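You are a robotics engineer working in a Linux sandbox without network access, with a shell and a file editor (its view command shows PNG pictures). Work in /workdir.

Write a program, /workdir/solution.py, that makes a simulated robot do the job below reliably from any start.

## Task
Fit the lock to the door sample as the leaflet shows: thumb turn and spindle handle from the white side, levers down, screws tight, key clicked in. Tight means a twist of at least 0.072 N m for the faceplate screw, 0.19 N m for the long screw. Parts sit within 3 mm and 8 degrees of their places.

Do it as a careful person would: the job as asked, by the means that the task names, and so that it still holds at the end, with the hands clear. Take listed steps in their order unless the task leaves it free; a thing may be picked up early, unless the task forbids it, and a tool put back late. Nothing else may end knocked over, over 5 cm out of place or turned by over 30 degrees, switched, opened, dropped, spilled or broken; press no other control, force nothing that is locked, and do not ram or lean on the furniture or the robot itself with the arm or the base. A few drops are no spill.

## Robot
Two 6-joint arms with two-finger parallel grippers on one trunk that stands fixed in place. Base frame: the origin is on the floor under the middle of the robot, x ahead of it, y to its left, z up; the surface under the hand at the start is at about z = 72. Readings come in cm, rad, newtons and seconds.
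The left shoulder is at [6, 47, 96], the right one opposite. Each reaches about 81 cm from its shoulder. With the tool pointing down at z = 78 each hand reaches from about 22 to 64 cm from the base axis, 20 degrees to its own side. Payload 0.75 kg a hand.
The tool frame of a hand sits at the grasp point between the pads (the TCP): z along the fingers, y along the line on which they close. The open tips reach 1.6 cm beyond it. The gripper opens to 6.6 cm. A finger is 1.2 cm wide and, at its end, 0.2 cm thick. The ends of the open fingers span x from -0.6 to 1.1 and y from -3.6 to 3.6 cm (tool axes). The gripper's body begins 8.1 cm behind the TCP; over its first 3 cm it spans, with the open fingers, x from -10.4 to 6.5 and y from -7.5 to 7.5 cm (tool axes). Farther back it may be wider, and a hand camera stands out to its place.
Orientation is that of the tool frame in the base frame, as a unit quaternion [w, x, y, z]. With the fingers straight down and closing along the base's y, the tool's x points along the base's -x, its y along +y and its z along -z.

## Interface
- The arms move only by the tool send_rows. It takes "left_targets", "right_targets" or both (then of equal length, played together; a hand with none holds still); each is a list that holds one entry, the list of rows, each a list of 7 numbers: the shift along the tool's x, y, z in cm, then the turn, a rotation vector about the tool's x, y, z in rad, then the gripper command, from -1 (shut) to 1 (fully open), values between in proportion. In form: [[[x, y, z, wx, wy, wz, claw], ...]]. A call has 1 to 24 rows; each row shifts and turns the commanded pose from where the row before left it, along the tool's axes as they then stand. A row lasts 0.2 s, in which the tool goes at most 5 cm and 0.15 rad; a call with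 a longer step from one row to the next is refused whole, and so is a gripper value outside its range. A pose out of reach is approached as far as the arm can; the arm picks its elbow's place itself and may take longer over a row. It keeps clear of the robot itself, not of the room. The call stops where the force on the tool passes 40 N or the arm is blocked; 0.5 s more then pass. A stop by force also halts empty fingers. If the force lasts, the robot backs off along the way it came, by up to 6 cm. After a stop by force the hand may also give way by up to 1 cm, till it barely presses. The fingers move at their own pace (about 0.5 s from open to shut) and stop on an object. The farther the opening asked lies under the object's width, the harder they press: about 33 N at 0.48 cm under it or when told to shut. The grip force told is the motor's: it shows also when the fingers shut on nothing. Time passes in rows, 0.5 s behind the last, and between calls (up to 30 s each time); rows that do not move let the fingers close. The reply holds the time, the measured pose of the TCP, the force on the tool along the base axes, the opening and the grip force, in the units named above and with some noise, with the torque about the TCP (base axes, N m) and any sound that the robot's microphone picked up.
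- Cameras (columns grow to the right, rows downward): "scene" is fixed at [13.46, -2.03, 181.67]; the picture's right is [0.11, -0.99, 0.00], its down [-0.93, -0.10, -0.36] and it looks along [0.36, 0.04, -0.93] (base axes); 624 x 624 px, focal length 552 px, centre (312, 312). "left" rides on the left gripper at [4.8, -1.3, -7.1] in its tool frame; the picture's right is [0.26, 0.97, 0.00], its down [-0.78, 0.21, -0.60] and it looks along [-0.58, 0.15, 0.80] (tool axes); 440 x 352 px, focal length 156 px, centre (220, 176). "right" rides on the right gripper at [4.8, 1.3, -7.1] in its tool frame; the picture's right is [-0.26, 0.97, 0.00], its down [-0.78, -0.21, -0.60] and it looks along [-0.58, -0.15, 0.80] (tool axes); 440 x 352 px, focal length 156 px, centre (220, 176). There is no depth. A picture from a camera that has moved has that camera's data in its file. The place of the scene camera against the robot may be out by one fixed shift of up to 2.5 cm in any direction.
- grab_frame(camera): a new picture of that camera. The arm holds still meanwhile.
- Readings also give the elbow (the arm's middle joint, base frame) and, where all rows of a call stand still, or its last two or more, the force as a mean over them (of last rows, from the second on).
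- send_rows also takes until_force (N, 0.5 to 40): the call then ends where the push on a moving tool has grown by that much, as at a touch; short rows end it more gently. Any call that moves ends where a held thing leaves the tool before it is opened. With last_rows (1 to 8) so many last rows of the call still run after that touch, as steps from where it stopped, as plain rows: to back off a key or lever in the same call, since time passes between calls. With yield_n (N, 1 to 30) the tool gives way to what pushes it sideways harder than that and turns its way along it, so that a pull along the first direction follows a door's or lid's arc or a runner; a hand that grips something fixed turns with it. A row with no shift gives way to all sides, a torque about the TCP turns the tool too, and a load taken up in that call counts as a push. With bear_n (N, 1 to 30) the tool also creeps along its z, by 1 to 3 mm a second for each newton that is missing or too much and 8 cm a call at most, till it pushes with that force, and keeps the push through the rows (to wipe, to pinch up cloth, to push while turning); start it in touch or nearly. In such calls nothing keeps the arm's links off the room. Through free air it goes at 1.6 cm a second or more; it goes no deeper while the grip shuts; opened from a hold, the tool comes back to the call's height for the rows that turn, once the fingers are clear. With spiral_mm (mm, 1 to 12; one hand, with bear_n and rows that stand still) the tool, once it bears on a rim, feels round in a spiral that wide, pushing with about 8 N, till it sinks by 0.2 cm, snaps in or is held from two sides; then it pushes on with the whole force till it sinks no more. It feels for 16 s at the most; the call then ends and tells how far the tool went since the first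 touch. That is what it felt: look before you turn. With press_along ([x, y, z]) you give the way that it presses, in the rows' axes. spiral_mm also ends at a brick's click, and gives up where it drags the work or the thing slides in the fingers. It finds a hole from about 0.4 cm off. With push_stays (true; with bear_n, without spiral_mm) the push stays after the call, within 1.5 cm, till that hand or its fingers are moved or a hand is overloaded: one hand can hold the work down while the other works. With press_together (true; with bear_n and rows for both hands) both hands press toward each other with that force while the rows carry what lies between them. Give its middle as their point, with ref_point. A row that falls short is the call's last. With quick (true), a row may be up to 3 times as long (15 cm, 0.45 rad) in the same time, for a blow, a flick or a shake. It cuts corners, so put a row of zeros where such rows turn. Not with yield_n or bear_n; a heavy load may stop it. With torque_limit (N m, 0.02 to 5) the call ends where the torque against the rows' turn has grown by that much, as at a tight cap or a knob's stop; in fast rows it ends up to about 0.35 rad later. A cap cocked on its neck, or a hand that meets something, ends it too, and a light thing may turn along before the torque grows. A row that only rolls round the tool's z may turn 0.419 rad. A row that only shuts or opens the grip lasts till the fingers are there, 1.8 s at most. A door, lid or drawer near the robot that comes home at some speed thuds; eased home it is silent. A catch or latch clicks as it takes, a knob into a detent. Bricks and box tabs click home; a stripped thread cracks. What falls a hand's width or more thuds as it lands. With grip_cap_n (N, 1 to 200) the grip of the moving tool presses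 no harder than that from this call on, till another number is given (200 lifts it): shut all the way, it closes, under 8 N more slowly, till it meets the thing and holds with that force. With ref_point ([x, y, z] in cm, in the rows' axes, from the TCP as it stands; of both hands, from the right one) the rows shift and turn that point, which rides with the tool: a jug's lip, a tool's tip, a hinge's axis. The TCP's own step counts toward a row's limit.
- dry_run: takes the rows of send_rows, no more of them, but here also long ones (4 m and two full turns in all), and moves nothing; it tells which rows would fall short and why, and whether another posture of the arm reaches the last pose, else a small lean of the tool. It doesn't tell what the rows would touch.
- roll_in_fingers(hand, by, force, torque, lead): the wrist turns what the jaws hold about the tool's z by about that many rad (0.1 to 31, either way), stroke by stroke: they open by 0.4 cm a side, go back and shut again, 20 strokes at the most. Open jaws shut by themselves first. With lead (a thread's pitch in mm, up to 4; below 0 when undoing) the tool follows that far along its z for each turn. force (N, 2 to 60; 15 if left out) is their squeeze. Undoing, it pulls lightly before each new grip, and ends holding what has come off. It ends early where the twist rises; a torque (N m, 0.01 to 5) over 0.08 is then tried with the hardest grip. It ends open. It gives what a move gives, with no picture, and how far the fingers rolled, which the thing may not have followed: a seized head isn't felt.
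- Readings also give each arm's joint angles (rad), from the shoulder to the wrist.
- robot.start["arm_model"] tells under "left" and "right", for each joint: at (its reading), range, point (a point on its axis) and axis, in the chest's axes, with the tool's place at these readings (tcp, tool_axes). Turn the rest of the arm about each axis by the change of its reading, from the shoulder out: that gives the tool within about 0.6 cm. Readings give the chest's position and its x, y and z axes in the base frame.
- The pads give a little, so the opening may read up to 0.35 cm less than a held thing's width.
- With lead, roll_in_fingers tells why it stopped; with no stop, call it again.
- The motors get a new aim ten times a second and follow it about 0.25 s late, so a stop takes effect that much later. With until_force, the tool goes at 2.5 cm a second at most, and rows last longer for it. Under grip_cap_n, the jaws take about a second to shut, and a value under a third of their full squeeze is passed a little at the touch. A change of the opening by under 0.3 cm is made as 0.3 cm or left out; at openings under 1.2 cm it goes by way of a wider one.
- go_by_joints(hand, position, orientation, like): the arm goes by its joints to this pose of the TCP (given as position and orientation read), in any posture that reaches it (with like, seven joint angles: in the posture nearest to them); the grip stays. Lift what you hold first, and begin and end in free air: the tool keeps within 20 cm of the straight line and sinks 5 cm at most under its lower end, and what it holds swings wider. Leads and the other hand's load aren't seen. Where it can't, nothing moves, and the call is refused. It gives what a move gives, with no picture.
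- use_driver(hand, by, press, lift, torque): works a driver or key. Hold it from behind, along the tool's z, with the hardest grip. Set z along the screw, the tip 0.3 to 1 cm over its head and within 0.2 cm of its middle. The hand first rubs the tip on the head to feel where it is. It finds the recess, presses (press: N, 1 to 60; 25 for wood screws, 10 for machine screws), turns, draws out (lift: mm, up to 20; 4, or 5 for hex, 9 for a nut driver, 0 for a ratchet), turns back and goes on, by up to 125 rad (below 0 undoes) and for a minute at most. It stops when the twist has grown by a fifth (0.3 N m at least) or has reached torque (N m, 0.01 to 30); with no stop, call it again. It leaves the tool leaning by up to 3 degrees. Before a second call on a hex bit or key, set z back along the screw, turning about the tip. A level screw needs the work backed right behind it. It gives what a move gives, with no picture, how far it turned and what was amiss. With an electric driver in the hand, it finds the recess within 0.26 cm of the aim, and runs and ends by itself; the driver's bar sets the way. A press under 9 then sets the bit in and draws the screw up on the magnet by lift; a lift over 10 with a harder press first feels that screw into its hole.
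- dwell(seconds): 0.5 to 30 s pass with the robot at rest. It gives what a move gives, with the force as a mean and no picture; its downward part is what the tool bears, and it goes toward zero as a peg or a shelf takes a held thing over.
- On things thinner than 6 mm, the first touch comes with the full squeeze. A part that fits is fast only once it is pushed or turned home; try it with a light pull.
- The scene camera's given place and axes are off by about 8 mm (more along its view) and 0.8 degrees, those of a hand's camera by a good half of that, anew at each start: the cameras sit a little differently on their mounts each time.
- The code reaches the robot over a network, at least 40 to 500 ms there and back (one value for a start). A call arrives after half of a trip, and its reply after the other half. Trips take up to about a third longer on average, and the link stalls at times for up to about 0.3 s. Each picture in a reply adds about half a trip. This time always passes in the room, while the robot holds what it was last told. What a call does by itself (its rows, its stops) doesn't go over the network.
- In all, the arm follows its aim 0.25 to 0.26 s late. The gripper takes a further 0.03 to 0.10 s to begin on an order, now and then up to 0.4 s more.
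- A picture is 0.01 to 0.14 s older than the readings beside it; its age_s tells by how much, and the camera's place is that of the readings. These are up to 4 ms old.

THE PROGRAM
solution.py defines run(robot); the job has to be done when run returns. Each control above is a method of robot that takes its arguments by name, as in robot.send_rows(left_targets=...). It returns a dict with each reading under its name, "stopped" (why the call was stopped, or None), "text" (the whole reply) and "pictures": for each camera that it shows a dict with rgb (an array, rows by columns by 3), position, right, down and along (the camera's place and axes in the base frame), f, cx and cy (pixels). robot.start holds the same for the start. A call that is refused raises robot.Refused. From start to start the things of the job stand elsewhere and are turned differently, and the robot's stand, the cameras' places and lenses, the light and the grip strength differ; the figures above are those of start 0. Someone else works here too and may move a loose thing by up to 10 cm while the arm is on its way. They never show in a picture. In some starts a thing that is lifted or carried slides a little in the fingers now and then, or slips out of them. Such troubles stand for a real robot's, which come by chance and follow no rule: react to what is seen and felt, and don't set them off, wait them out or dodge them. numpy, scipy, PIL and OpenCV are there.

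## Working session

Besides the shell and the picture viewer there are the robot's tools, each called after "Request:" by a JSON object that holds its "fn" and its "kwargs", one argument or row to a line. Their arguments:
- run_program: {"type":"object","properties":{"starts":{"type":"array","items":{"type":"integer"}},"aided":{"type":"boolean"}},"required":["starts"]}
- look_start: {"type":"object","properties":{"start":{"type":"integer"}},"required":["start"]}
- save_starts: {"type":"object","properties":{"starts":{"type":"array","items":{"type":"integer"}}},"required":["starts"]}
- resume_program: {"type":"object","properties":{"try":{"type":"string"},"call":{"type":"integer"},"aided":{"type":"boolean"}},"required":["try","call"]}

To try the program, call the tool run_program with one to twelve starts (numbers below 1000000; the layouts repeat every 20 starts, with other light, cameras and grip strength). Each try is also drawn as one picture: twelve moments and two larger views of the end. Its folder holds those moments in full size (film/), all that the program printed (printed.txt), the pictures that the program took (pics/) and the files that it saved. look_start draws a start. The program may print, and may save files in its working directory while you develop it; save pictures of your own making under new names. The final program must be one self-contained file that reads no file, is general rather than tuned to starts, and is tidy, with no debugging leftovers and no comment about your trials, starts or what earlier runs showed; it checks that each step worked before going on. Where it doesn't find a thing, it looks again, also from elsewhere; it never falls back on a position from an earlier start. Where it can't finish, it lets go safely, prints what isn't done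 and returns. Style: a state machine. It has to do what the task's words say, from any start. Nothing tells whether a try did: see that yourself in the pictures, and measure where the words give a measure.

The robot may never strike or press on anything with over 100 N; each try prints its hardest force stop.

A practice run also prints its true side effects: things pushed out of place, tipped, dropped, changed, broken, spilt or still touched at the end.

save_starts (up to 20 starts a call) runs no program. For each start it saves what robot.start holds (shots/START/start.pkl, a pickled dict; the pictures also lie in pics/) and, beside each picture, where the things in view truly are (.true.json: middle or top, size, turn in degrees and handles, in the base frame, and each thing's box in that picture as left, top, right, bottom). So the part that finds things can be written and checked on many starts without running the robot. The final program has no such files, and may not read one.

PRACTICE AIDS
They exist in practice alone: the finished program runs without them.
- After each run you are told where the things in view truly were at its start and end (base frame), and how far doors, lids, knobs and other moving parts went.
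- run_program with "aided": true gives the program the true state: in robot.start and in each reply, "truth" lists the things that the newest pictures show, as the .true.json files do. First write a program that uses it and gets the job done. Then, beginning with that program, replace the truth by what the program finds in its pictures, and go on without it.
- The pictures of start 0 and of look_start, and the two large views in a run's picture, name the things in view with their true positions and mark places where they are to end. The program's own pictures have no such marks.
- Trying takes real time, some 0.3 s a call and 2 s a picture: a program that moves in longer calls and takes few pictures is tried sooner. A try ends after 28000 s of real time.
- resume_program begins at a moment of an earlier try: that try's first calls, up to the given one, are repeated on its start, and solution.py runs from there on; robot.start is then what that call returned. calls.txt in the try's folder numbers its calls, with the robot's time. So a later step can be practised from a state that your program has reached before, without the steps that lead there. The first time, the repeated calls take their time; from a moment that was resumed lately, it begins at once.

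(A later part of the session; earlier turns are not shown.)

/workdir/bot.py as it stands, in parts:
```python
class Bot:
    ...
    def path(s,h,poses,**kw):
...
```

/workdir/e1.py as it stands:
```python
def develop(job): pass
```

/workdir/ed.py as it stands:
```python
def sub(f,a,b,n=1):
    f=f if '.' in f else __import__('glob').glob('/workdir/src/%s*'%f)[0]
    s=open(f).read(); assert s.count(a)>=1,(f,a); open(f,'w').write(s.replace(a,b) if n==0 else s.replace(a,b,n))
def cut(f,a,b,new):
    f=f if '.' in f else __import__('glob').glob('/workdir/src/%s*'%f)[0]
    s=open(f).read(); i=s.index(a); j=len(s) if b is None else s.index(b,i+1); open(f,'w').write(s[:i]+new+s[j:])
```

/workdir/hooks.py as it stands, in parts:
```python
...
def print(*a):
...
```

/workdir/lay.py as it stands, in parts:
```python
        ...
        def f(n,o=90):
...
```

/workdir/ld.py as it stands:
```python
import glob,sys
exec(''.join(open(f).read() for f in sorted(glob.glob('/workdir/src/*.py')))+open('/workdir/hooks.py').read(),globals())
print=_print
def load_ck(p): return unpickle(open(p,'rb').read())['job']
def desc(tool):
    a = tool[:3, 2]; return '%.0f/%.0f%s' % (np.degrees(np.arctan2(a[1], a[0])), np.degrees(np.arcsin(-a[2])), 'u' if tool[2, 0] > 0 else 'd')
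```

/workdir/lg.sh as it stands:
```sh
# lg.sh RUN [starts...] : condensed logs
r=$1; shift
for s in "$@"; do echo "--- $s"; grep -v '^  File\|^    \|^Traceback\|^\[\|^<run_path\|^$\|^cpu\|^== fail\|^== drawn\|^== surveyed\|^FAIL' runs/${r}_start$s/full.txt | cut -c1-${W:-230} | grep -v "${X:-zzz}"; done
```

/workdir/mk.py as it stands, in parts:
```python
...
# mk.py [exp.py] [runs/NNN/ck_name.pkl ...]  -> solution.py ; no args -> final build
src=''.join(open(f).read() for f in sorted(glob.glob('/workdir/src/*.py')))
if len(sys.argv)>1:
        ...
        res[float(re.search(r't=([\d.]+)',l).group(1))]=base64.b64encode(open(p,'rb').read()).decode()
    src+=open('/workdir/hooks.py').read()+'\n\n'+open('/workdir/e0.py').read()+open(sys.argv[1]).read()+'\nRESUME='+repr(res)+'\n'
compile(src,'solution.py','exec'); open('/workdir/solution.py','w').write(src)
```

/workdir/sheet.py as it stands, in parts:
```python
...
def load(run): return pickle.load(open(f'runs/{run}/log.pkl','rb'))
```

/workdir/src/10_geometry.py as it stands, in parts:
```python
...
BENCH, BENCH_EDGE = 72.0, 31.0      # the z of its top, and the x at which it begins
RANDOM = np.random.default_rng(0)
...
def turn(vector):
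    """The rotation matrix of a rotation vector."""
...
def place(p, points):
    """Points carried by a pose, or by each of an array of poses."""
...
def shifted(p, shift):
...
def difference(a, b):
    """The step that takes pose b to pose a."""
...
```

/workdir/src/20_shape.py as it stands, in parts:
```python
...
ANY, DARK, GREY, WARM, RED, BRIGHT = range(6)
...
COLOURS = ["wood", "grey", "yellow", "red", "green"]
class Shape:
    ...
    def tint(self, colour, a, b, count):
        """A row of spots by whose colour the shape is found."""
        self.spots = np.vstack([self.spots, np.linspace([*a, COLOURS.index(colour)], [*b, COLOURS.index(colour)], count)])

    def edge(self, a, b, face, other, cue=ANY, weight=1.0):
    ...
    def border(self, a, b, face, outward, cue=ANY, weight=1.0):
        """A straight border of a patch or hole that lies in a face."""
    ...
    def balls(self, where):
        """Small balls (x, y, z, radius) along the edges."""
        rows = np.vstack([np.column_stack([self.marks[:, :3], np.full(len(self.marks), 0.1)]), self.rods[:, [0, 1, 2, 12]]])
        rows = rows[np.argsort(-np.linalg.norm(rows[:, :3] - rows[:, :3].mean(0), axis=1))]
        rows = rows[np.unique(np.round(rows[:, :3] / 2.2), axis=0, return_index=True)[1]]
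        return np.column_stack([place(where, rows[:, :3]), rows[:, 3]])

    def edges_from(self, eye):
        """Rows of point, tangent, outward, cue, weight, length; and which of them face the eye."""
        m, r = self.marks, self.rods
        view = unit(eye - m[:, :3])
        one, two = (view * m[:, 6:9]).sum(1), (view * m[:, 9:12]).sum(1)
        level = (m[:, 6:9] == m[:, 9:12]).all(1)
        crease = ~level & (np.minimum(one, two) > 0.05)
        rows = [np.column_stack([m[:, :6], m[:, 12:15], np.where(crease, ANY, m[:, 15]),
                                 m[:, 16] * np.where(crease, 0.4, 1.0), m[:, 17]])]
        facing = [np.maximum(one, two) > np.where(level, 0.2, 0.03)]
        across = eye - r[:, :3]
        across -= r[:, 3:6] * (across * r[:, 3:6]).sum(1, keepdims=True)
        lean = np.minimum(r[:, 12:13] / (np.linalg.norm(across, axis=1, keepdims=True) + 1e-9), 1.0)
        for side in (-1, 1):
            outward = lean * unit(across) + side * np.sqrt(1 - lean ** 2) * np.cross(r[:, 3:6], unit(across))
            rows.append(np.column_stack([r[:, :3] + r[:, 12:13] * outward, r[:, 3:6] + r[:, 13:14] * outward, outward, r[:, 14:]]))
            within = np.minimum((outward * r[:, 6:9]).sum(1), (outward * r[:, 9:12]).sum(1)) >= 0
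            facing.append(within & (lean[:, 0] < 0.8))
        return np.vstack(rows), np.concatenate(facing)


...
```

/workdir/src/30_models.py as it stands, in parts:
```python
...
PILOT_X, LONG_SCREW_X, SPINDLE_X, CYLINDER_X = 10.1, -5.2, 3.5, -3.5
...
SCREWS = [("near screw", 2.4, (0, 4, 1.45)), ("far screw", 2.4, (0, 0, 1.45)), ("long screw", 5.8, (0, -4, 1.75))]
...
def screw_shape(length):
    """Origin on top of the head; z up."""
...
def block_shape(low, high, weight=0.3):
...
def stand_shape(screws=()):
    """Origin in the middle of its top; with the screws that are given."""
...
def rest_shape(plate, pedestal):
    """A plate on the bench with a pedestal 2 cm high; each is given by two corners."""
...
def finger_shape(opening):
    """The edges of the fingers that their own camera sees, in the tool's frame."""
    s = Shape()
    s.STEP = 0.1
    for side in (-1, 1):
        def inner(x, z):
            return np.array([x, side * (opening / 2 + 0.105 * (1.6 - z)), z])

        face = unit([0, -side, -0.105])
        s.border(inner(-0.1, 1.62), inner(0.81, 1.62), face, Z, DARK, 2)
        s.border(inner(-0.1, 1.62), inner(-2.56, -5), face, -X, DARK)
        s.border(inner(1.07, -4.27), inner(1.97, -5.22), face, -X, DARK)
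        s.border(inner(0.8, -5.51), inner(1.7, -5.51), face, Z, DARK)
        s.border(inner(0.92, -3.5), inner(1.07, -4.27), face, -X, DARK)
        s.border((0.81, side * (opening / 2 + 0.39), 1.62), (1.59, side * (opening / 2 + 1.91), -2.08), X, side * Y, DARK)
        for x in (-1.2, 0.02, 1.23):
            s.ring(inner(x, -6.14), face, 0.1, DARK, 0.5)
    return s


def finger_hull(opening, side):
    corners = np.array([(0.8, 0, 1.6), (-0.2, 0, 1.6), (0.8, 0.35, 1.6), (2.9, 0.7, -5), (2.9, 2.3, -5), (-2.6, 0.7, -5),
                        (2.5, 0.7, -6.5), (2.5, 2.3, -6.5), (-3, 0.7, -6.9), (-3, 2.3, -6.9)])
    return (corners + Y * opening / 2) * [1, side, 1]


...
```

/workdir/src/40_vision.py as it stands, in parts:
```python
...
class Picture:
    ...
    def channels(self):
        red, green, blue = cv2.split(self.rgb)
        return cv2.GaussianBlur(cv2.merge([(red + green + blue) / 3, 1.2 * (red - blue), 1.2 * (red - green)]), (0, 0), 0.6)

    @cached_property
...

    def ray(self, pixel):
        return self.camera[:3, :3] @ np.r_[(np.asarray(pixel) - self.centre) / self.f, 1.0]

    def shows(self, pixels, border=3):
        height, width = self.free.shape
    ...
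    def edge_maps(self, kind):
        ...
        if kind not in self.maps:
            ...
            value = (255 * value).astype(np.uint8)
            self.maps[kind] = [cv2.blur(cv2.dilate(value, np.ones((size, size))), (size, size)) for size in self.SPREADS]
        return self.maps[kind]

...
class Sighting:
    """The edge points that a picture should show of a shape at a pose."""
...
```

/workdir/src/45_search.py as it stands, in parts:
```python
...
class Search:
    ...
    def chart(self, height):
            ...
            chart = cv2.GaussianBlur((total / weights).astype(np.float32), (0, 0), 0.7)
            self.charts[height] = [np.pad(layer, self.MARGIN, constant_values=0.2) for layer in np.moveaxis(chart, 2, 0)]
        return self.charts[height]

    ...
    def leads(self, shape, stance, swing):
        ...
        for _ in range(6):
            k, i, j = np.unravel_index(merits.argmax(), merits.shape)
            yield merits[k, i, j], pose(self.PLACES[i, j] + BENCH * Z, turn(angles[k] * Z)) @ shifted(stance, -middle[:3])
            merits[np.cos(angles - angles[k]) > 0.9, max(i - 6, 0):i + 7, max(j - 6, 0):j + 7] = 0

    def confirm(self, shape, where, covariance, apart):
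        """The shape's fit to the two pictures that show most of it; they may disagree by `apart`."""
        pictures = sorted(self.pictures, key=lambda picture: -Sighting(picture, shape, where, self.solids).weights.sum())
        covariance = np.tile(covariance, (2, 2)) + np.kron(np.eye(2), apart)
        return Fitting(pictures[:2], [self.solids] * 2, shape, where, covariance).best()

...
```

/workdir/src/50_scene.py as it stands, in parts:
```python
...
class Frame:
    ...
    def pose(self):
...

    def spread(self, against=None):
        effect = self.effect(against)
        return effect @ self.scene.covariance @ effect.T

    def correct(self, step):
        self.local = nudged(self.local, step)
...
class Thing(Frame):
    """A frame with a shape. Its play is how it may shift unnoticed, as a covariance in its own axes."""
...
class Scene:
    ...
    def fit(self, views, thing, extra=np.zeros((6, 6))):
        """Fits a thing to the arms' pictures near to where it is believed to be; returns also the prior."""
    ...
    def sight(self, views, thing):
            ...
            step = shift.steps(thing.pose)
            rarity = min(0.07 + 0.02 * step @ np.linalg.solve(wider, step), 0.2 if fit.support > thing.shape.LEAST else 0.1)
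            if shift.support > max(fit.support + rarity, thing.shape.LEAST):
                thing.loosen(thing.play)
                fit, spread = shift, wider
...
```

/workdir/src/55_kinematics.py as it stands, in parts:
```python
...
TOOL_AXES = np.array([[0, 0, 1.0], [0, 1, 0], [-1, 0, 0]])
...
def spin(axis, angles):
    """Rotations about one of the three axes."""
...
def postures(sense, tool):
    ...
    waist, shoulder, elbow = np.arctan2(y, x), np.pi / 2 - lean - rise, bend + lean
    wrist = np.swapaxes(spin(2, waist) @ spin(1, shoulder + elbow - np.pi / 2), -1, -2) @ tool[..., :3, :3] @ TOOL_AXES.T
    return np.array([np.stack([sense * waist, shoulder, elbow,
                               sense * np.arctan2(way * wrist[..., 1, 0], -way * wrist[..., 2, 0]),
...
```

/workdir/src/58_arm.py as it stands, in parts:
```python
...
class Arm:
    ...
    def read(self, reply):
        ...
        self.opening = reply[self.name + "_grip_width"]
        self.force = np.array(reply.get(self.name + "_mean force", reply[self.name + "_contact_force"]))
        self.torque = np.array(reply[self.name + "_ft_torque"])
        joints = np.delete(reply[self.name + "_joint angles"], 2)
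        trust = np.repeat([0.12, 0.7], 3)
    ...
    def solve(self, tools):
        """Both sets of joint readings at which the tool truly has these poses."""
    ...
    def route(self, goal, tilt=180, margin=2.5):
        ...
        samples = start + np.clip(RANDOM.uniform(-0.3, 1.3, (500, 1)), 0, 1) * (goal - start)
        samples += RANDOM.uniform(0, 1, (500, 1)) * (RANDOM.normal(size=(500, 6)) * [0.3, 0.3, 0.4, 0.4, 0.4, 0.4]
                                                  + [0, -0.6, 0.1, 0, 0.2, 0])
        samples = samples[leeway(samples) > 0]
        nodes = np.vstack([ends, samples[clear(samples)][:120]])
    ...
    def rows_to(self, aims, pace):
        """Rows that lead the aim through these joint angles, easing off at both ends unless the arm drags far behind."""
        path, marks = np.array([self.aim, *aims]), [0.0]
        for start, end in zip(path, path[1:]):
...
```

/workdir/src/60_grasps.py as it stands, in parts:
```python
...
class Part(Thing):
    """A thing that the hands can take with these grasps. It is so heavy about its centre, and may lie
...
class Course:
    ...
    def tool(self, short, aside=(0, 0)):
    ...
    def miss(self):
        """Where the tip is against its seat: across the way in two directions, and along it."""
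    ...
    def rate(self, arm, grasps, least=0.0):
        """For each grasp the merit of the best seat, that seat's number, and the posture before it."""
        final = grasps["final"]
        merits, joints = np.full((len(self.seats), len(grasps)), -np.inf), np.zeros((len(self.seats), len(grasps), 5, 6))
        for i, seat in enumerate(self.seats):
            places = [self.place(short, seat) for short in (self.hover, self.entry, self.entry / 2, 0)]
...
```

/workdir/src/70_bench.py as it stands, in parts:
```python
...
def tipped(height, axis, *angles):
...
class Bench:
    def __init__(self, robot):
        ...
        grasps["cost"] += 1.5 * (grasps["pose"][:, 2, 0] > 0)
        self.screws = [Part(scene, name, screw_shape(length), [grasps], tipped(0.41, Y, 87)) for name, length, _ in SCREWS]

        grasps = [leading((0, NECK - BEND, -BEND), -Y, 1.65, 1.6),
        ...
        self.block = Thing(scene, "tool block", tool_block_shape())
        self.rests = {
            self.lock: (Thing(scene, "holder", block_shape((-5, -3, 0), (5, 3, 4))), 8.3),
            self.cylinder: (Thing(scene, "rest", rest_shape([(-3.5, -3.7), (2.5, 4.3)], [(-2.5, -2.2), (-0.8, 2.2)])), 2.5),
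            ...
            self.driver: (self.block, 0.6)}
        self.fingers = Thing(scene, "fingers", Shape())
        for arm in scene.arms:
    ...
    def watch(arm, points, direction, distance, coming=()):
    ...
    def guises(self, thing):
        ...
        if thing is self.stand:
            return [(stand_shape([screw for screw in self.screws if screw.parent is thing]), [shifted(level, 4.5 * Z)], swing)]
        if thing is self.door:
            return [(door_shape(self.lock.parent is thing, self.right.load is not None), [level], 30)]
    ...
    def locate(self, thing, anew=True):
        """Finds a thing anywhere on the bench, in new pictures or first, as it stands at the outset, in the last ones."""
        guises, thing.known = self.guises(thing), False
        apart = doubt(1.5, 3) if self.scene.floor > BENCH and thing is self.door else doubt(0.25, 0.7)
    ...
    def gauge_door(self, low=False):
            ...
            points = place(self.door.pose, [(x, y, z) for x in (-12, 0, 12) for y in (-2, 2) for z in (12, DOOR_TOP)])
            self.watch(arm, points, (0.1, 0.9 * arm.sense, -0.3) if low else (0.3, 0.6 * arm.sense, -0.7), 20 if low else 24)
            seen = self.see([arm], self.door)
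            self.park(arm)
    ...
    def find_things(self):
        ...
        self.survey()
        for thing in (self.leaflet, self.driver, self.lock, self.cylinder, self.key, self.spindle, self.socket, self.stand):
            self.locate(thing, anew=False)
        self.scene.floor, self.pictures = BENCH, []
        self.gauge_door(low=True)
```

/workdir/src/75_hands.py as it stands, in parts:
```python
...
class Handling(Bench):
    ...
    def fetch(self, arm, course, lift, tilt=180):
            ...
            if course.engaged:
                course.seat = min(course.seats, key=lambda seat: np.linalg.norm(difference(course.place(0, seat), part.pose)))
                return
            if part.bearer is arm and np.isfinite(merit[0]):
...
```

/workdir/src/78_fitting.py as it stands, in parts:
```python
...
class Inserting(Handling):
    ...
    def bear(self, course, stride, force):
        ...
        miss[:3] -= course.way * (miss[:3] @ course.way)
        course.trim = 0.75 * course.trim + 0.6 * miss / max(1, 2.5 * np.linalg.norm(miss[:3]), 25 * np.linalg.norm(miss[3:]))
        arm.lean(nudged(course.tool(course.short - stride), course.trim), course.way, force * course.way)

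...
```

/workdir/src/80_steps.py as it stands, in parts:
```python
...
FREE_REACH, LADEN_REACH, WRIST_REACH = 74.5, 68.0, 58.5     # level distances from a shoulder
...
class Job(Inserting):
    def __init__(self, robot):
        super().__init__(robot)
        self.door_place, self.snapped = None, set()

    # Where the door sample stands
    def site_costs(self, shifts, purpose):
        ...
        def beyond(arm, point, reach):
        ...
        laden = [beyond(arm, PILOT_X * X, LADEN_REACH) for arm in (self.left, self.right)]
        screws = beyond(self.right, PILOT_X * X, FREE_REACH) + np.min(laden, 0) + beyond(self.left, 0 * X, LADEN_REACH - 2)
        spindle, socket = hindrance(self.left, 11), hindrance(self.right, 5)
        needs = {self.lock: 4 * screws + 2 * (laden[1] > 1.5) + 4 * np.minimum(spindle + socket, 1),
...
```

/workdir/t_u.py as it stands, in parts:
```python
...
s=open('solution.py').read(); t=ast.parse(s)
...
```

```bash
cd /workdir && cp -r src old/src_094a && cat > /tmp/e.py <<'E'
import sys; sys.path.insert(0,'/workdir')
from ed import *
sub('20','''        self.spots = np.vstack([self.spots, np.linspace([*a, COLOURS.index(colour)], [*b, COLOURS.index(colour)], count)])
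''','''        index = COLOURS.index(colour)
        self.spots = np.vstack([self.spots, np.linspace([*a, index], [*b, index], count)])
''')
sub('20','''        rows = np.vstack([np.column_stack([self.marks[:, :3], np.full(len(self.marks), 0.1)]), self.rods[:, [0, 1, 2, 12]]])
''','''        marks = np.column_stack([self.marks[:, :3], np.full(len(self.marks), 0.1)])
        rows = np.vstack([marks, self.rods[:, [0, 1, 2, 12]]])
''')
sub('20','''            rows.append(np.column_stack([r[:, :3] + r[:, 12:13] * outward, r[:, 3:6] + r[:, 13:14] * outward, outward, r[:, 14:]]))
''','''            points, tangents = r[:, :3] + r[:, 12:13] * outward, r[:, 3:6] + r[:, 13:14] * outward
            rows.append(np.column_stack([points, tangents, outward, r[:, 14:]]))
''')
sub('30','''        s.border((0.81, side * (opening / 2 + 0.39), 1.62), (1.59, side * (opening / 2 + 1.91), -2.08), X, side * Y, DARK)
''','''        tip, root = (0.81, side * (opening / 2 + 0.39), 1.62), (1.59, side * (opening / 2 + 1.91), -2.08)
        s.border(tip, root, X, side * Y, DARK)
''')
sub('30','''    corners = np.array([(0.8, 0, 1.6), (-0.2, 0, 1.6), (0.8, 0.35, 1.6), (2.9, 0.7, -5), (2.9, 2.3, -5), (-2.6, 0.7, -5),
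                        (2.5, 0.7, -6.5), (2.5, 2.3, -6.5), (-3, 0.7, -6.9), (-3, 2.3, -6.9)])
''','''    corners = np.array([(0.8, 0, 1.6), (-0.2, 0, 1.6), (0.8, 0.35, 1.6), (2.9, 0.7, -5), (2.9, 2.3, -5),
                        (-2.6, 0.7, -5), (2.5, 0.7, -6.5), (2.5, 2.3, -6.5), (-3, 0.7, -6.9), (-3, 2.3, -6.9)])
''')
sub('40','''        return cv2.GaussianBlur(cv2.merge([(red + green + blue) / 3, 1.2 * (red - blue), 1.2 * (red - green)]), (0, 0), 0.6)
''','''        channels = cv2.merge([(red + green + blue) / 3, 1.2 * (red - blue), 1.2 * (red - green)])
        return cv2.GaussianBlur(channels, (0, 0), 0.6)
''')
sub('40','''    def ray(self, pixel):
        return self.camera[:3, :3] @ np.r_[(np.asarray(pixel) - self.centre) / self.f, 1.0]

''','')
sub('40','''            self.maps[kind] = [cv2.blur(cv2.dilate(value, np.ones((size, size))), (size, size)) for size in self.SPREADS]
''','''            self.maps[kind] = [cv2.blur(cv2.dilate(value, np.ones((n, n))), (n, n)) for n in self.SPREADS]
''')
sub('45','''            self.charts[height] = [np.pad(layer, self.MARGIN, constant_values=0.2) for layer in np.moveaxis(chart, 2, 0)]
''','''            layers = np.moveaxis(chart, 2, 0)
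            self.charts[height] = [np.pad(layer, self.MARGIN, constant_values=0.2) for layer in layers]
''')
sub('45','''            yield merits[k, i, j], pose(self.PLACES[i, j] + BENCH * Z, turn(angles[k] * Z)) @ shifted(stance, -middle[:3])
''','''            spot = pose(self.PLACES[i, j] + BENCH * Z, turn(angles[k] * Z))
            yield merits[k, i, j], spot @ shifted(stance, -middle[:3])
''')
sub('45','''        pictures = sorted(self.pictures, key=lambda picture: -Sighting(picture, shape, where, self.solids).weights.sum())
''','''        pictures = sorted(self.pictures, key=lambda view: -Sighting(view, shape, where, self.solids).weights.sum())
''')
sub('50','''            rarity = min(0.07 + 0.02 * step @ np.linalg.solve(wider, step), 0.2 if fit.support > thing.shape.LEAST else 0.1)
''','''            rarity = min(0.07 + 0.02 * step @ np.linalg.solve(wider, step),
                         0.2 if fit.support > thing.shape.LEAST else 0.1)
''')
sub('50','''    def spread(self, against=None):
        effect = self.effect(against)
        return effect @ self.scene.covariance @ effect.T

''','')
sub('55','''    wrist = np.swapaxes(spin(2, waist) @ spin(1, shoulder + elbow - np.pi / 2), -1, -2) @ tool[..., :3, :3] @ TOOL_AXES.T
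''','''    fore = spin(2, waist) @ spin(1, shoulder + elbow - np.pi / 2)
    wrist = np.swapaxes(fore, -1, -2) @ tool[..., :3, :3] @ TOOL_AXES.T
''')
sub('58','''        """Rows that lead the aim through these joint angles, easing off at both ends unless the arm drags far behind."""
''','''        """Rows that lead the aim through these joint angles, easing off at both ends unless the arm lags far."""
''')
sub('58','''        self.force = np.array(reply.get(self.name + "_mean force", reply[self.name + "_contact_force"]))
        self.torque = np.array(reply[self.name + "_ft_torque"])
''','')
sub('60','''        final = grasps["final"]
        merits, joints = np.full((len(self.seats), len(grasps)), -np.inf), np.zeros((len(self.seats), len(grasps), 5, 6))
''','''        final, counts = grasps["final"], (len(self.seats), len(grasps))
        merits, joints = np.full(counts, -np.inf), np.zeros((*counts, 5, 6))
''')
sub('70','''        self.screws = [Part(scene, name, screw_shape(length), [grasps], tipped(0.41, Y, 87)) for name, length, _ in SCREWS]
''','''        stances = tipped(0.41, Y, 87)
        self.screws = [Part(scene, name, screw_shape(length), [grasps], stances) for name, length, _ in SCREWS]
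''')
cut('70','''        self.rests = {
''','''        self.fingers = Thing''','''        holder = Thing(scene, "lock holder", block_shape((-5, -3, 0), (5, 3, 4)))
        cradle = Thing(scene, "cylinder rest", rest_shape([(-3.5, -3.7), (2.5, 4.3)], [(-2.5, -2.2), (-0.8, 2.2)]))
        key_rest = Thing(scene, "key rest", rest_shape([(-2, -2.7), (2, 2.3)], [(-0.8, -2.6), (0.8, -0.5)]))
        self.rests = {self.lock: (holder, 8.3), self.cylinder: (cradle, 2.5),      # with the part's height on it
                      self.key: (key_rest, 2.4), self.driver: (self.block, 0.6)}
''')
sub('70','''            return [(stand_shape([screw for screw in self.screws if screw.parent is thing]), [shifted(level, 4.5 * Z)], swing)]
''','''            shape = stand_shape([screw for screw in self.screws if screw.parent is thing])
            return [(shape, [shifted(level, 4.5 * Z)], swing)]
''')
sub('70','''        """Finds a thing anywhere on the bench, in new pictures or first, as it stands at the outset, in the last ones."""
''','''        """Finds a thing anywhere on the bench in new pictures; or first, on its rest, in the last ones."""
''')
sub('70','''            self.watch(arm, points, (0.1, 0.9 * arm.sense, -0.3) if low else (0.3, 0.6 * arm.sense, -0.7), 20 if low else 24)
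''','''            direction = (0.1, 0.9 * arm.sense, -0.3) if low else (0.3, 0.6 * arm.sense, -0.7)
            self.watch(arm, points, direction, 20 if low else 24)
''')
sub('70','''        for thing in (self.leaflet, self.driver, self.lock, self.cylinder, self.key, self.spindle, self.socket, self.stand):
''','''        for thing in (self.leaflet, self.driver, self.lock, self.cylinder, self.key,
                      self.spindle, self.socket, self.stand):
''')
sub('75','''                course.seat = min(course.seats, key=lambda seat: np.linalg.norm(difference(course.place(0, seat), part.pose)))
''','''                misses = [np.linalg.norm(difference(course.place(0, seat), part.pose)) for seat in course.seats]
                course.seat = course.seats[np.argmin(misses)]
''')
sub('78','''        course.trim = 0.75 * course.trim + 0.6 * miss / max(1, 2.5 * np.linalg.norm(miss[:3]), 25 * np.linalg.norm(miss[3:]))
''','''        miss /= max(1, 2.5 * np.linalg.norm(miss[:3]), 25 * np.linalg.norm(miss[3:]))
        course.trim = 0.75 * course.trim + 0.6 * miss
''')
sub('80','''        screws = beyond(self.right, PILOT_X * X, FREE_REACH) + np.min(laden, 0) + beyond(self.left, 0 * X, LADEN_REACH - 2)
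''','''        screws = (beyond(self.right, PILOT_X * X, FREE_REACH) + np.min(laden, 0)
                  + beyond(self.left, 0 * X, LADEN_REACH - 2))
''')
sub('80','''        self.door_place, self.snapped = None, set()
''','''        self.door_place = None      # where the door sample stood at first
''')
sub('58','''        samples += RANDOM.uniform(0, 1, (500, 1)) * (RANDOM.normal(size=(500, 6)) * [0.3, 0.3, 0.4, 0.4, 0.4, 0.4]
                                                  + [0, -0.6, 0.1, 0, 0.2, 0])
''','''        scatter, upward = [0.3, 0.3, 0.4, 0.4, 0.4, 0.4], [0, -0.6, 0.1, 0, 0.2, 0]
        samples += RANDOM.uniform(0, 1, (500, 1)) * (RANDOM.normal(size=(500, 6)) * scatter + upward)
''')
open('/workdir/hooks.py','a').write('''

_read = Arm.read
def _r(self, reply):
    self.force = np.array(reply.get(self.name + "_mean force", reply[self.name + "_contact_force"])); return _read(self, reply)
Arm.read = _r
''')
E
python3 /tmp/e.py && python3 mk.py && python3 t_u.py; awk 'length>120{print FILENAME": "FNR": "length}' src/*; grep -n '\.spread(\|\.ray(\|\.torque' hooks.py e0.py; python3 mk.py e1.py; ls runs | tail -3; du -sh runs
```

```text
def run
arg own_effect self
arg stir self
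arg bear self
093_start129
093_start130
093_start138
6.1G	runs
```

Request:
{"fn": "run_program", "kwargs": {
  "starts": [140,142,144,146,151,152,157]
}}

```text
start 140: the program ran to its end; ended at 745 s after 422 calls; force stops 0; side effects: none; picture: runs/094_start140/film.png
truly, at the start (base frame, cm): mortise lock middle [51.9, 18.2, 77.5], turned -72.0 degrees; lock cylinder middle [58.0, 41.4, 74.5], turned -154.0 degrees; spindle handle middle [43.4, 37.2, 72.9], turned 12.0 degrees; socket handle middle [35.9, -19.5, 72.9], turned 26.0 degrees; door key middle [68.4, -18.6, 74.4], turned -98.0 degrees; door sample middle [52.0, 0.0, 81.2], turned -90.0 degrees; lock holder middle [51.9, 18.2, 74.0], turned -72.0 degrees
truly, at the end (base frame, cm): mortise lock middle [51.9, 18.2, 77.5], turned -72.0 degrees; lock cylinder middle [58.0, 41.4, 74.5], turned -154.0 degrees; spindle handle middle [43.4, 37.2, 72.9], turned 12.0 degrees; socket handle middle [35.9, -19.5, 72.9], turned 26.0 degrees; door key middle [68.4, -18.6, 74.4], turned -98.0 degrees; screw stand middle [49.0, -37.5, 74.2], turned -57.0 degrees; electric cross screwdriver middle [68.3, -35.5, 87.9], turned -77.0 degrees; way bar (green end pushed in: it drives in; red: o middle [67.8, -35.6, 82.8], slid to 0.5 (shut -0.5, open 0.5); cylinder rest middle [58.5, 40.4, 73.0], turned -87.0 degrees; lock holder middle [51.9, 18.2, 74.0], turned -72.0 degrees
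truly, parts that move: way bar (green end pushed in: it drives in; red: o slides from -5 (shut) to 5 (open) mm: 5 at the start, 5 to 5 on the way, 5 at the end
c102 Could not find the parts and the driver: the screw stand is nowhere to be seen
c154 Could not find the parts and the driver: the key is nowhere to be seen
c206 Could not find the parts and the driver: the screw stand is nowhere to be seen
c258 Could not find the parts and the driver: the key is nowhere to be seen
c310 Could not find the parts and the driver: the key is nowhere to be seen
c362 Could not find the parts and the driver: the key is nowhere to be seen
c414 Could not find the parts and the driver: the key is nowhere to be seen
c422 Not done: find the parts and the driver; slide the door sample within reach; put the lock into its mortise; set the near faceplate

start 142: the program ran to its end; ended at 1519 s after 838 calls; force stops 0; side effects: none; picture: runs/094_start142/film.png
truly, at the start (base frame, cm): mortise lock middle [48.0, 20.5, 77.5], turned -108.0 degrees; lock cylinder middle [66.7, 45.1, 74.5], turned -172.0 degrees; spindle handle middle [46.3, 42.5, 72.9], turned 5.0 degrees; socket handle middle [40.4, -14.0, 72.9], turned -10.0 degrees; door key middle [64.3, -18.7, 74.4], turned -83.0 degrees; lock holder middle [48.0, 20.5, 74.0], turned -108.0 degrees; door sample middle [57.0, 5.0, 81.2], turned -90.0 degrees; screw stand middle [42.4, -33.1, 74.2], turned -82.0 degrees; electric cross screwdriver middle [57.9, -33.7, 87.9], turned -68.0 degrees; tool block middle [58.0, -33.6, 75.5], turned -68.0 degrees; key rest middle [64.3, -18.9, 73.0], turned -83.0 degrees
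truly, at the end (base frame, cm): mortise lock middle [55.0, 5.2, 87.7], turned -91.0 degrees; lock cylinder middle [51.1, 6.9, 85.4], turned -93.0 degrees; spindle handle middle [58.6, 7.1, 80.5], turned -89.0 degrees; socket handle middle [58.4, -0.5, 80.5], turned 3.0 degrees; door key middle [51.5, 2.0, 85.5], turned -166.0 degrees; faceplate screw middle [45.0, 5.3, 89.7], turned -148.0 degrees; faceplate screw middle [65.2, 5.1, 89.7], turned 111.0 degrees; long screw middle [49.8, 5.3, 88.0], turned -170.0 degrees; electric cross screwdriver middle [58.0, -33.6, 87.9], turned -50.0 degrees; screw stand middle [42.4, -33.1, 74.2], turned -82.0 degrees; tool block middle [58.3, -33.5, 75.5], turned -68.0 degrees; lock holder middle [47.9, 20.5, 74.0], turned -108.0 degrees
truly, parts that move: way bar (green end pushed in: it drives in; red: o slides from -5 (shut) to 5 (open) mm: 5 at the start, 5 to 5 on the way, 5 at the end; electric cross screwdriver shaft turns from 0 (shut) to 360 (open) degrees: -0 at the start, -6925 to -0 on the way, -6924.9 at the end
c838 The lock is fitted.

start 144: the program ran to its end; ended at 1721 s after 840 calls; force stops 0; side effects: none; picture: runs/094_start144/film.png
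truly, at the start (base frame, cm): mortise lock middle [48.1, 12.3, 77.5], turned -116.0 degrees; lock cylinder middle [65.7, 34.1, 74.5], turned -122.0 degrees; spindle handle middle [50.6, 36.4, 72.9], turned 19.0 degrees; socket handle middle [49.7, -21.6, 72.9], turned 27.0 degrees; door key middle [67.1, -17.9, 74.4], turned -87.0 degrees; faceplate screw middle [44.6, -31.4, 76.8], turned -88.0 degrees; faceplate screw middle [44.7, -35.4, 76.8], turned -88.0 degrees; long screw middle [44.8, -39.4, 75.4], turned -88.0 degrees; lock holder middle [48.1, 12.3, 74.0], turned -116.0 degrees; door sample middle [57.0, -5.0, 81.2], turned -90.0 degrees; screw stand middle [44.7, -35.4, 74.2], turned -88.0 degrees
truly, at the end (base frame, cm): mortise lock middle [55.1, -4.6, 87.7], turned -90.0 degrees; lock cylinder middle [51.0, -2.9, 85.4], turned -92.0 degrees; spindle handle middle [58.6, -2.7, 80.5], turned -77.0 degrees; socket handle middle [58.4, -10.3, 80.5], turned 5.0 degrees; door key middle [51.6, -7.8, 85.5], turned -173.0 degrees; faceplate screw middle [44.9, -4.7, 89.7], turned 145.0 degrees; faceplate screw middle [65.1, -4.6, 89.7], turned 130.0 degrees; long screw middle [49.9, -4.6, 88.0], turned 154.0 degrees; screw stand middle [44.8, -35.4, 74.2], turned -88.0 degrees; electric cross screwdriver middle [70.9, -31.0, 87.9], turned -95.0 degrees
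truly, parts that move: way bar (green end pushed in: it drives in; red: o slides from -5 (shut) to 5 (open) mm: 5 at the start, 5 to 5 on the way, 5 at the end; electric cross screwdriver shaft turns from 0 (shut) to 360 (open) degrees: -0 at the start, -6972.6 to -0 on the way, -6972.6 at the end
c494 Could not put the spindle handle in from the white side: the spindle handle is not where it was
c514 Could not put the spindle handle in from the white side: the spindle handle is not where it was
c840 The lock is fitted.

start 146: the program ran to its end; ended at 1553 s after 814 calls; force stops 0; side effects: none; picture: runs/094_start146/film.png
truly, at the start (base frame, cm): mortise lock middle [58.0, 28.2, 77.5], turned -99.0 degrees; lock cylinder middle [62.0, 42.2, 74.5], turned -146.0 degrees; spindle handle middle [37.9, 49.0, 72.9], turned 7.0 degrees; socket handle middle [40.4, -8.7, 72.9], turned 0.0 degrees; door key middle [54.3, -10.3, 74.4], turned -63.0 degrees; long screw middle [45.9, -27.4, 75.4], turned -76.0 degrees; screw stand middle [45.0, -23.5, 74.2], turned -76.0 degrees; electric cross screwdriver middle [55.9, -29.0, 87.9], turned -126.0 degrees; door sample middle [52.0, 10.0, 81.2], turned -90.0 degrees; key rest middle [54.4, -10.4, 73.0], turned -63.0 degrees; way bar (green end pushed in: it drives in; red: o middle [55.5, -28.7, 82.8], slid to 0.5 (shut -0.5, open 0.5); tool block middle [56.0, -29.0, 75.5], turned -126.0 degrees
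truly, at the end (base frame, cm): mortise lock middle [50.0, 10.0, 87.7], turned -90.0 degrees; lock cylinder middle [46.1, 11.5, 85.4], turned -92.0 degrees; spindle handle middle [53.6, 12.0, 80.5], turned -91.0 degrees; socket handle middle [53.5, 4.3, 80.6], turned -98.0 degrees; faceplate screw middle [39.9, 10.0, 89.7], turned -113.0 degrees; long screw middle [44.8, 10.0, 88.0], turned 6.0 degrees; electric cross screwdriver middle [55.9, -28.8, 87.9], turned -109.0 degrees; way bar (green end pushed in: it drives in; red: o middle [55.5, -28.7, 82.8], slid to 0.5 (shut -0.5, open 0.5); screw stand middle [45.0, -23.6, 74.2], turned -76.0 degrees; tool block middle [56.0, -29.0, 75.5], turned -126.0 degrees; lock holder middle [58.0, 28.2, 74.0], turned -99.0 degrees; door sample middle [50.0, 10.0, 81.2], turned -90.0 degrees
truly, parts that move: way bar (green end pushed in: it drives in; red: o slides from -5 (shut) to 5 (open) mm: 5 at the start, 5 to 5 on the way, 5 at the end; electric cross screwdriver shaft turns from 0 (shut) to 360 (open) degrees: -0 at the start, -6950.2 to -0 on the way, -6950.2 at the end
c814 The lock is fitted.

start 151: the program ran to its end; ended at 1161 s after 690 calls; force stops 0; side effects: none; picture: runs/094_start151/film.png
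truly, at the start (base frame, cm): mortise lock middle [42.3, 16.6, 77.5], turned -102.0 degrees; lock cylinder middle [54.2, 43.0, 74.5], turned -178.0 degrees; spindle handle middle [41.7, 34.7, 72.9], turned 2.0 degrees; socket handle middle [47.4, -21.6, 72.9], turned 7.0 degrees; door key middle [67.6, -18.3, 74.4], turned -93.0 degrees; faceplate screw middle [46.7, -34.6, 76.8], turned -95.0 degrees; faceplate screw middle [46.3, -38.6, 76.8], turned -95.0 degrees; long screw middle [46.0, -42.6, 75.4], turned -95.0 degrees; lock holder middle [42.3, 16.6, 74.0], turned -102.0 degrees; door sample middle [52.0, 0.0, 81.2], turned -90.0 degrees
truly, at the end (base frame, cm): mortise lock middle [50.5, -1.5, 87.7], turned -90.0 degrees; lock cylinder middle [46.5, 0.2, 85.4], turned -92.0 degrees; spindle handle middle [54.1, 0.4, 80.5], turned -92.0 degrees; socket handle middle [53.9, -7.2, 80.5], turned -21.0 degrees; door key middle [47.0, -4.7, 85.5], turned -157.0 degrees; faceplate screw middle [40.4, -1.3, 89.7], turned -72.0 degrees; faceplate screw middle [60.6, -1.5, 89.7], turned 131.0 degrees; long screw middle [45.3, -1.5, 88.0], turned 169.0 degrees; screw stand middle [46.2, -38.6, 74.2], turned -96.0 degrees; electric cross screwdriver middle [67.0, -33.3, 87.9], turned -110.0 degrees; cylinder rest middle [54.2, 42.0, 73.0], turned -111.0 degrees; way bar (green end pushed in: it drives in; red: o middle [66.7, -33.1, 82.8], slid to 0.5 (shut -0.5, open 0.5); lock holder middle [42.3, 16.6, 74.0], turned -102.0 degrees
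truly, parts that move: way bar (green end pushed in: it drives in; red: o slides from -5 (shut) to 5 (open) mm: 5 at the start, 5 to 5 on the way, 5 at the end; electric cross screwdriver shaft turns from 0 (shut) to 360 (open) degrees: -0 at the start, -6856.6 to -0 on the way, -6856.6 at the end
c690 The lock is fitted.

start 152: the program ran to its end; ended at 1379 s after 806 calls; force stops 0; side effects: none; picture: runs/094_start152/film.png
truly, at the start (base frame, cm): mortise lock middle [39.9, 17.8, 77.5], turned -106.0 degrees; lock cylinder middle [56.3, 26.3, 74.5], turned -143.0 degrees; spindle handle middle [37.3, 38.8, 72.9], turned -8.0 degrees; socket handle middle [41.2, -18.1, 72.9], turned -10.0 degrees; door key middle [54.8, -20.4, 74.4], turned -53.0 degrees; faceplate screw middle [48.7, -28.5, 76.8], turned -111.0 degrees; faceplate screw middle [47.3, -32.2, 76.8], turned -111.0 degrees; long screw middle [45.9, -36.0, 75.4], turned -111.0 degrees; lock holder middle [39.9, 17.8, 74.0], turned -106.0 degrees; door sample middle [52.0, 0.0, 81.2], turned -90.0 degrees; screw stand middle [47.3, -32.2, 74.2], turned -111.0 degrees; key rest middle [54.9, -20.5, 73.0], turned -53.0 degrees; electric cross screwdriver middle [66.4, -36.1, 87.9], turned -69.0 degrees; cylinder rest middle [56.9, 25.5, 73.0], turned -76.0 degrees
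truly, at the end (base frame, cm): mortise lock middle [49.9, -0.3, 87.7], turned -90.0 degrees; lock cylinder middle [45.9, 1.4, 85.4], turned -92.0 degrees; spindle handle middle [53.5, 1.7, 80.5], turned -89.0 degrees; socket handle middle [53.3, -6.0, 80.5], turned -153.0 degrees; door key middle [46.4, -3.5, 85.5], turned -152.0 degrees; faceplate screw middle [39.7, -0.2, 89.7], turned 144.0 degrees; faceplate screw middle [59.9, -0.3, 89.7], turned -139.0 degrees; long screw middle [44.7, -0.2, 88.0], turned 153.0 degrees; screw stand middle [47.2, -32.2, 74.2], turned -111.0 degrees; electric cross screwdriver middle [66.4, -36.3, 87.9], turned -52.0 degrees; lock holder middle [39.9, 17.8, 74.0], turned -106.0 degrees; cylinder rest middle [56.9, 25.5, 73.0], turned -76.0 degrees; key rest middle [54.9, -20.5, 73.0], turned -53.0 degrees
truly, parts that move: way bar (green end pushed in: it drives in; red: o slides from -5 (shut) to 5 (open) mm: 5 at the start, 5 to 5 on the way, 5 at the end; electric cross screwdriver shaft turns from 0 (shut) to 360 (open) degrees: -0 at the start, -6873.7 to -0 on the way, -6873.7 at the end
c632 Could not snap the socket handle on: the socket handle has not stayed home
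c806 The lock is fitted.

start 157: the program ran to its end; ended at 1397 s after 779 calls; force stops 0; side effects: none; picture: runs/094_start157/film.png
truly, at the start (base frame, cm): mortise lock middle [44.8, 21.7, 77.5], turned -91.0 degrees; lock cylinder middle [57.5, 41.0, 74.5], turned 175.0 degrees; spindle handle middle [44.7, 38.0, 72.9], turned -1.0 degrees; socket handle middle [49.8, -15.3, 72.9], turned 10.0 degrees; door key middle [66.3, -15.8, 74.4], turned -84.0 degrees; lock holder middle [44.8, 21.7, 74.0], turned -91.0 degrees; door sample middle [57.0, 0.0, 81.2], turned -90.0 degrees; screw stand middle [48.8, -32.5, 74.2], turned -70.0 degrees; cylinder rest middle [57.5, 39.9, 73.0], turned -118.0 degrees; key rest middle [66.3, -16.0, 73.0], turned -84.0 degrees; electric cross screwdriver middle [69.9, -32.9, 87.9], turned -70.0 degrees
truly, at the end (base frame, cm): mortise lock middle [55.0, -0.3, 87.7], turned -91.0 degrees; lock cylinder middle [51.0, 1.4, 85.4], turned -93.0 degrees; spindle handle middle [58.5, 1.5, 80.5], turned -89.0 degrees; socket handle middle [58.4, -6.1, 80.5], turned -171.0 degrees; door key middle [51.4, -3.5, 85.5], turned -166.0 degrees; faceplate screw middle [44.8, -0.2, 89.7], turned 152.0 degrees; faceplate screw middle [65.0, -0.5, 89.7], turned -82.0 degrees; long screw middle [49.8, -0.2, 88.0], turned -92.0 degrees; screw stand middle [48.9, -32.5, 74.2], turned -70.0 degrees; lock holder middle [44.8, 21.7, 74.0], turned -92.0 degrees; electric cross screwdriver middle [70.0, -32.8, 87.9], turned -70.0 degrees; cylinder rest middle [57.5, 39.9, 73.0], turned -118.0 degrees; way bar (green end pushed in: it drives in; red: o middle [69.6, -33.0, 82.8], slid to 0.5 (shut -0.5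, open 0.5)
truly, parts that move: way bar (green end pushed in: it drives in; red: o slides from -5 (shut) to 5 (open) mm: 5 at the start, 5 to 5 on the way, 5 at the end; electric cross screwdriver shaft turns from 0 (shut) to 360 (open) degrees: -0 at the start, -6835.5 to -0 on the way, -6835.5 at the end
c779 The lock is fitted.
```

```bash
cd /workdir && cat t_v.py; W=160 bash lg.sh 094 140 | head -70; ls runs/094_start140 runs/094_start140/pics | head -50
```

```text
from ld import *
import ld; Scene.sight=ld._sight; Scene.fit=ld._fit
from lay import LAY
NAMES = {'leaflet':'leaflet', 'driver': 'electric cross screwdriver','lock': 'mortise lock',  'cylinder': 'lock cylinder', 'key': 'door key',  'spindle': 'spindle handle', 'socket': 'socket handle','stand': 'screw stand'}
def pic(e):
    p=Picture(dict(rgb=cv2.imdecode(e['rgb'],1),f=e['f'],cx=220,cy=176),e['camera']); p.free=np.unpackbits(e['free'])[:352*440].reshape(352,440)>0; return p
def extract(run):
    P=pickle.load(open('runs/%s/fits.pkl'%run,'rb')); D=[e for e in P if e['name']=='door sample']
    job=load_ck('runs/%s/ck_FIND_THINGS.pkl'%run)
    n=7 if run=='092_start124' else 1
    for k in range(n): pickle.dump(dict(door=job.door.pose,pics=D[2+10*k:12+10*k]),open('old/sv_%s_%d.pkl'%(run,k),'wb'))
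def setup(f):
    S=pickle.load(open(f,'rb')); n=int(f.split('start')[1].split('_')[0])%20
    class R: start=pickle.load(open('shots/0/start.pkl','rb'))
    Scene.sight=lambda *a:None; job=Job(R); Scene.sight=ld._sight
    DEV['truth']=T=dict(LAY[n]); T.setdefault('cylinder rest',dict(yaw=T['lock cylinder']['yaw']+67))
    T.setdefault('leaflet',{13:dict(centre=[86.2,27.4,0],yaw=-94),15:dict(centre=[81.3,24.8,0],yaw=-88),17:dict(centre=[75.4,36,0],yaw=-93),18:dict(centre=[82.8,29.8,0],yaw=-80)}.get(n))
    T.setdefault('electric cross screwdriver',dict(centre=[69.9,-32.9,0],yaw=-70))
    T.setdefault('screw stand',dict(centre=[48.8,-32.5,0],yaw=-70))
    job.note(job.door,S['pics'][-1]['guess'],.3,1); job.pictures=[]
    for e in S['pics']:
        p=pic(e)
        if e['support']>.58: p.camera=e['guess']@inverse(e['pose'])@p.camera
        job.pictures.append(p)
    return job
def err(w,name):
    d=difference(w,true_pose(NAMES[name])); return np.linalg.norm(d[:3]),np.degrees(np.linalg.norm(d[3:]))
if __name__=='__main__':
  if sys.argv[1]=='x':
    for r in sys.argv[2:]: extract(r.split('/')[1])
    sys.exit()
  for f in sys.argv[1:]:
    job=setup(f); out=[f[7:-4].replace('_start',':')]; t0=time.time()
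    for name in os.environ.get('N',' '.join(NAMES)).split():
        th=getattr(job,name); S=Search(job.pictures,job.scene.solids(th.borne)); F=[]; L={}; c=S.confirm; l=S.leads
        def leads(*a):
            for m,w in l(*a): L[w.tobytes()]=m; yield m,w
        def conf(shape,where,*a): fit=c(shape,where,*a); F.append((L[where.tobytes()],fit)); return fit
        S.confirm=conf; S.leads=leads
        G=job.guises(th); w=S.find(G if os.environ.get('ALL') else G[-1:],doubt(.25,.7))
        good=lambda w:err(w,name)[0]<2.5+2*(name=='leaflet') and err(w,name)[1]<20
        g=max([(m*f.support**2,m,f.support) for m,f in F if good(f.poses[0])],default=(0,0,0)); b=max([(m*f.support**2,m,f.support) for m,f in F if not good(f.poses[0])],default=(0,0,0))
        out.append('|%s %.0f,%.0f/%.0f,%.0f %s'%(name[:3],*(100*np.r_[g[1:],b[1:]]),'NONE' if w is None else '' if good(w) else 'BAD %.1f %.0f'%err(w,name)))
        if os.environ.get('V'): print(name,[(round(m,2),round(f.support,2),round(f.extent),f.poses[0][:2,3].round().tolist()) for m,f in F])
        job.note(th,w if w is not None and good(w) else true_pose(NAMES[name]),.5,3)
    print(*out,'%.0fs'%(time.time()-t0),flush=True)
--- 140
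== FIND_DOOR  call 0  t=0  cpu 1
 noted door sample [51.7  0.2 72. ] -1
== FIND_THINGS  call 30  t=56.2  cpu 3
 noted leaflet [80.2 26.8 72. ] -7
 noted driver [ 68.1 -35.8  72.6] 12
 noted lock [51.6 18.3 80.3] 18
 noted cylinder [58.4 40.  74.5] 3
  fit20 c71 r door sample 0.79/40 [0.19 0.02 0.04 | 0.0 0.0 0.4] chi 0.6 SHIFT(0.72)
 noted key [ 68.2 -18.7  74.4] -9
 noted spindle handle [38.2 37.3 73. ] 12
 noted socket handle [78.3 47.4 73. ] 84
 TROUBLE c102 the screw stand is nowhere to be seen < locate find_things
Could not find the parts and the driver: the screw stand is nowhere to be seen
 noted leaflet [80.3 26.9 72. ] -7
 noted driver [ 68.1 -35.8  72.6] 11
 noted lock [51.6 18.3 80.3] 18
 noted cylinder [58.5 40.1 74.5] 3
 TROUBLE c154 the key is nowhere to be seen < locate find_things
Could not find the parts and the driver: the key is nowhere to be seen
 noted leaflet [80.2 26.9 72. ] -7
 noted driver [ 68.1 -35.8  72.6] 12
 noted lock [51.7 18.2 80.3] 18
 noted cylinder [58.4 40.1 74.5] 3
 noted key [ 68.2 -18.7  74.4] -13
 noted spindle handle [38.3 37.3 73. ] 12
 noted socket handle [ 91.4 -31.   73. ] -79
 TROUBLE c206 the screw stand is nowhere to be seen < locate find_things
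Could not find the parts and the driver: the screw stand is nowhere to be seen
 noted leaflet [80.3 26.8 72. ] -7
 noted driver [ 68.1 -35.8  72.6] 12
 noted lock [51.7 18.3 80.3] 18
 noted cylinder [58.5 40.1 74.5] 3
  fit90 c251 r door sample 0.80/38 [0.13 -0.03 0.03 | 0.0 -0.0 0.4] chi 0.5 SHIFT(0.71)
 TROUBLE c258 the key is nowhere to be seen < locate find_things
Could not find the parts and the driver: the key is nowhere to be seen
 noted leaflet [80.3 26.8 72. ] -7
 noted driver [ 68.2 -35.9  72.6] 12
 noted lock [51.7 18.2 80.3] 18
 noted cylinder [58.5 40.  74.5] 3
 TROUBLE c310 the key is nowhere to be seen < locate find_things
Could not find the parts and the driver: the key is nowhere to be seen
 noted leaflet [80.2 26.9 72. ] -6
 noted driver [ 68.1 -35.9  72.6] 12
 noted lock [51.7 18.2 80.3] 18
 noted cylinder [58.5 40.  74.5] 3
 TROUBLE c362 the key is nowhere to be seen < locate find_things
Could not find the parts and the driver: the key is nowhere to be seen
 noted leaflet [80.3 26.9 72. ] -7
 noted driver [ 68.2 -35.9  72.6] 12
 noted lock [51.7 18.2 80.3] 18
 noted cylinder [58.5 40.  74.5] 3
 TROUBLE c414 the key is nowhere to be seen < locate find_things
Could not find the parts and the driver: the key is nowhere to be seen
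Not done: find the parts and the driver; slide the door sample within reach; put the lock into its mortise; set the near faceplate screw; set the far faceplate 
== END  call 422  t=744.6  cpu 106
runs/094_start140:
calls.txt
ck_END.pkl
ck_FIND_DOOR.pkl
ck_FIND_THINGS.pkl
film
film.png
fits
fits.pkl
full.txt
log.pkl
pics
printed.txt
solution.py

runs/094_start140/pics:
000_left.json
000_left.png
000_right.json
000_right.png
000_scene.json
000_scene.png
003_left.json
003_left.png
006_left.json
006_left.png
008_left.json
008_left.png
011_left.json
011_left.png
013_left.json
013_left.png
018_right.json
018_right.png
021_right.json
021_right.png
023_right.json
023_right.png
026_right.json
026_right.png
028_right.json
028_right.png
032_left.json
032_left.png
036_right.json
036_right.png
041_left.json
041_left.png
044_left.json
044_left.png
```

```bash
cd /workdir && for s in 142 144 146 151 152 157; do echo "--- $s"; grep -h 'pop\|thud\|TROUBLE\|snap\|slid\|left the' runs/094_start$s/full.txt | grep -v '^ slide' | cut -c1-150; done
```

```text
--- 142
  [711] heard: snap
  [801] heard: snap
--- 144
 TROUBLE c494 the spindle handle is not where it was < clasp take pick fetch fit_level fit_spindle
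 TROUBLE c514 the spindle handle is not where it was < clasp take pick fetch fit_level fit_spindle
  [713] heard: snap
  [800] heard: snap
--- 146
  [690] heard: snap
  [695] heard: pop
  [696] heard: snap
 TROUBLE c717 the left arm finds no place to look from < vantage watch oversee fit_level fit_key
  [768] heard: snap
--- 151
  [575] heard: snap
  [650] heard: snap
--- 152
  [621] heard: snap
  [626] heard: pop
 TROUBLE c632 the socket handle has not stayed home < fit_level fit_socket
Could not snap the socket handle on: the socket handle has not stayed home
  [681] heard: snap
  [762] heard: snap
--- 157
  [652] heard: snap
  [732] heard: snap
```

```bash
cd /workdir && sed -i "s/n=7 if run=='092_start124' else 1/n={'092_start124':7,'094_start140':1}.get(run,1)/" t_v.py && python3 - <<'E'
import pickle,cv2,glob,numpy as np
P=pickle.load(open('runs/094_start140/fits.pkl','rb')); D=[e for e in P if e['name']=='door sample']
print(''.join(e['arm'][0] for e in D))
fs=sorted(glob.glob('runs/094_start140/pics/*_right.png'))
print([f[-13:-10] for f in fs])
ims=[cv2.imread(f) for f in fs[7:13]]
cv2.imwrite('v/a.png',np.vstack([np.hstack(ims[:3]),np.hstack(ims[3:])]))
E
```

```text
lrlllllrrrrrlllllrrrrrlllllrrrrrlllllrrrrrlllllrrrrrlllllrrrrrlllllrrrrrlllllrrrrrlllllrrrrrlllllrrrrrlllllrrrrrlllllrrrrrlllllrrrrrlllllrrrrrlllllrrrrr
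['000', '018', '021', '023', '026', '028', '036', '056', '059', '061', '064', '066', '087', '089', '092', '094', '096', '116', '118', '121', '123', '125', '148', '150', '152', '155', '157', '175', '177', '179', '182', '184', '206', '208', '210', '212', '214', '232', '235', '237', '239', '241', '263', '265', '267', '269', '271', '288', '290', '293', '295', '297', '318', '320', '322', '324', '326', '344', '346', '348', '350', '352', '373', '375', '377', '379', '381', '398', '401', '403', '405', '407', '428', '430', '432', '434', '436', '453', '455', '457', '459', '461']
```

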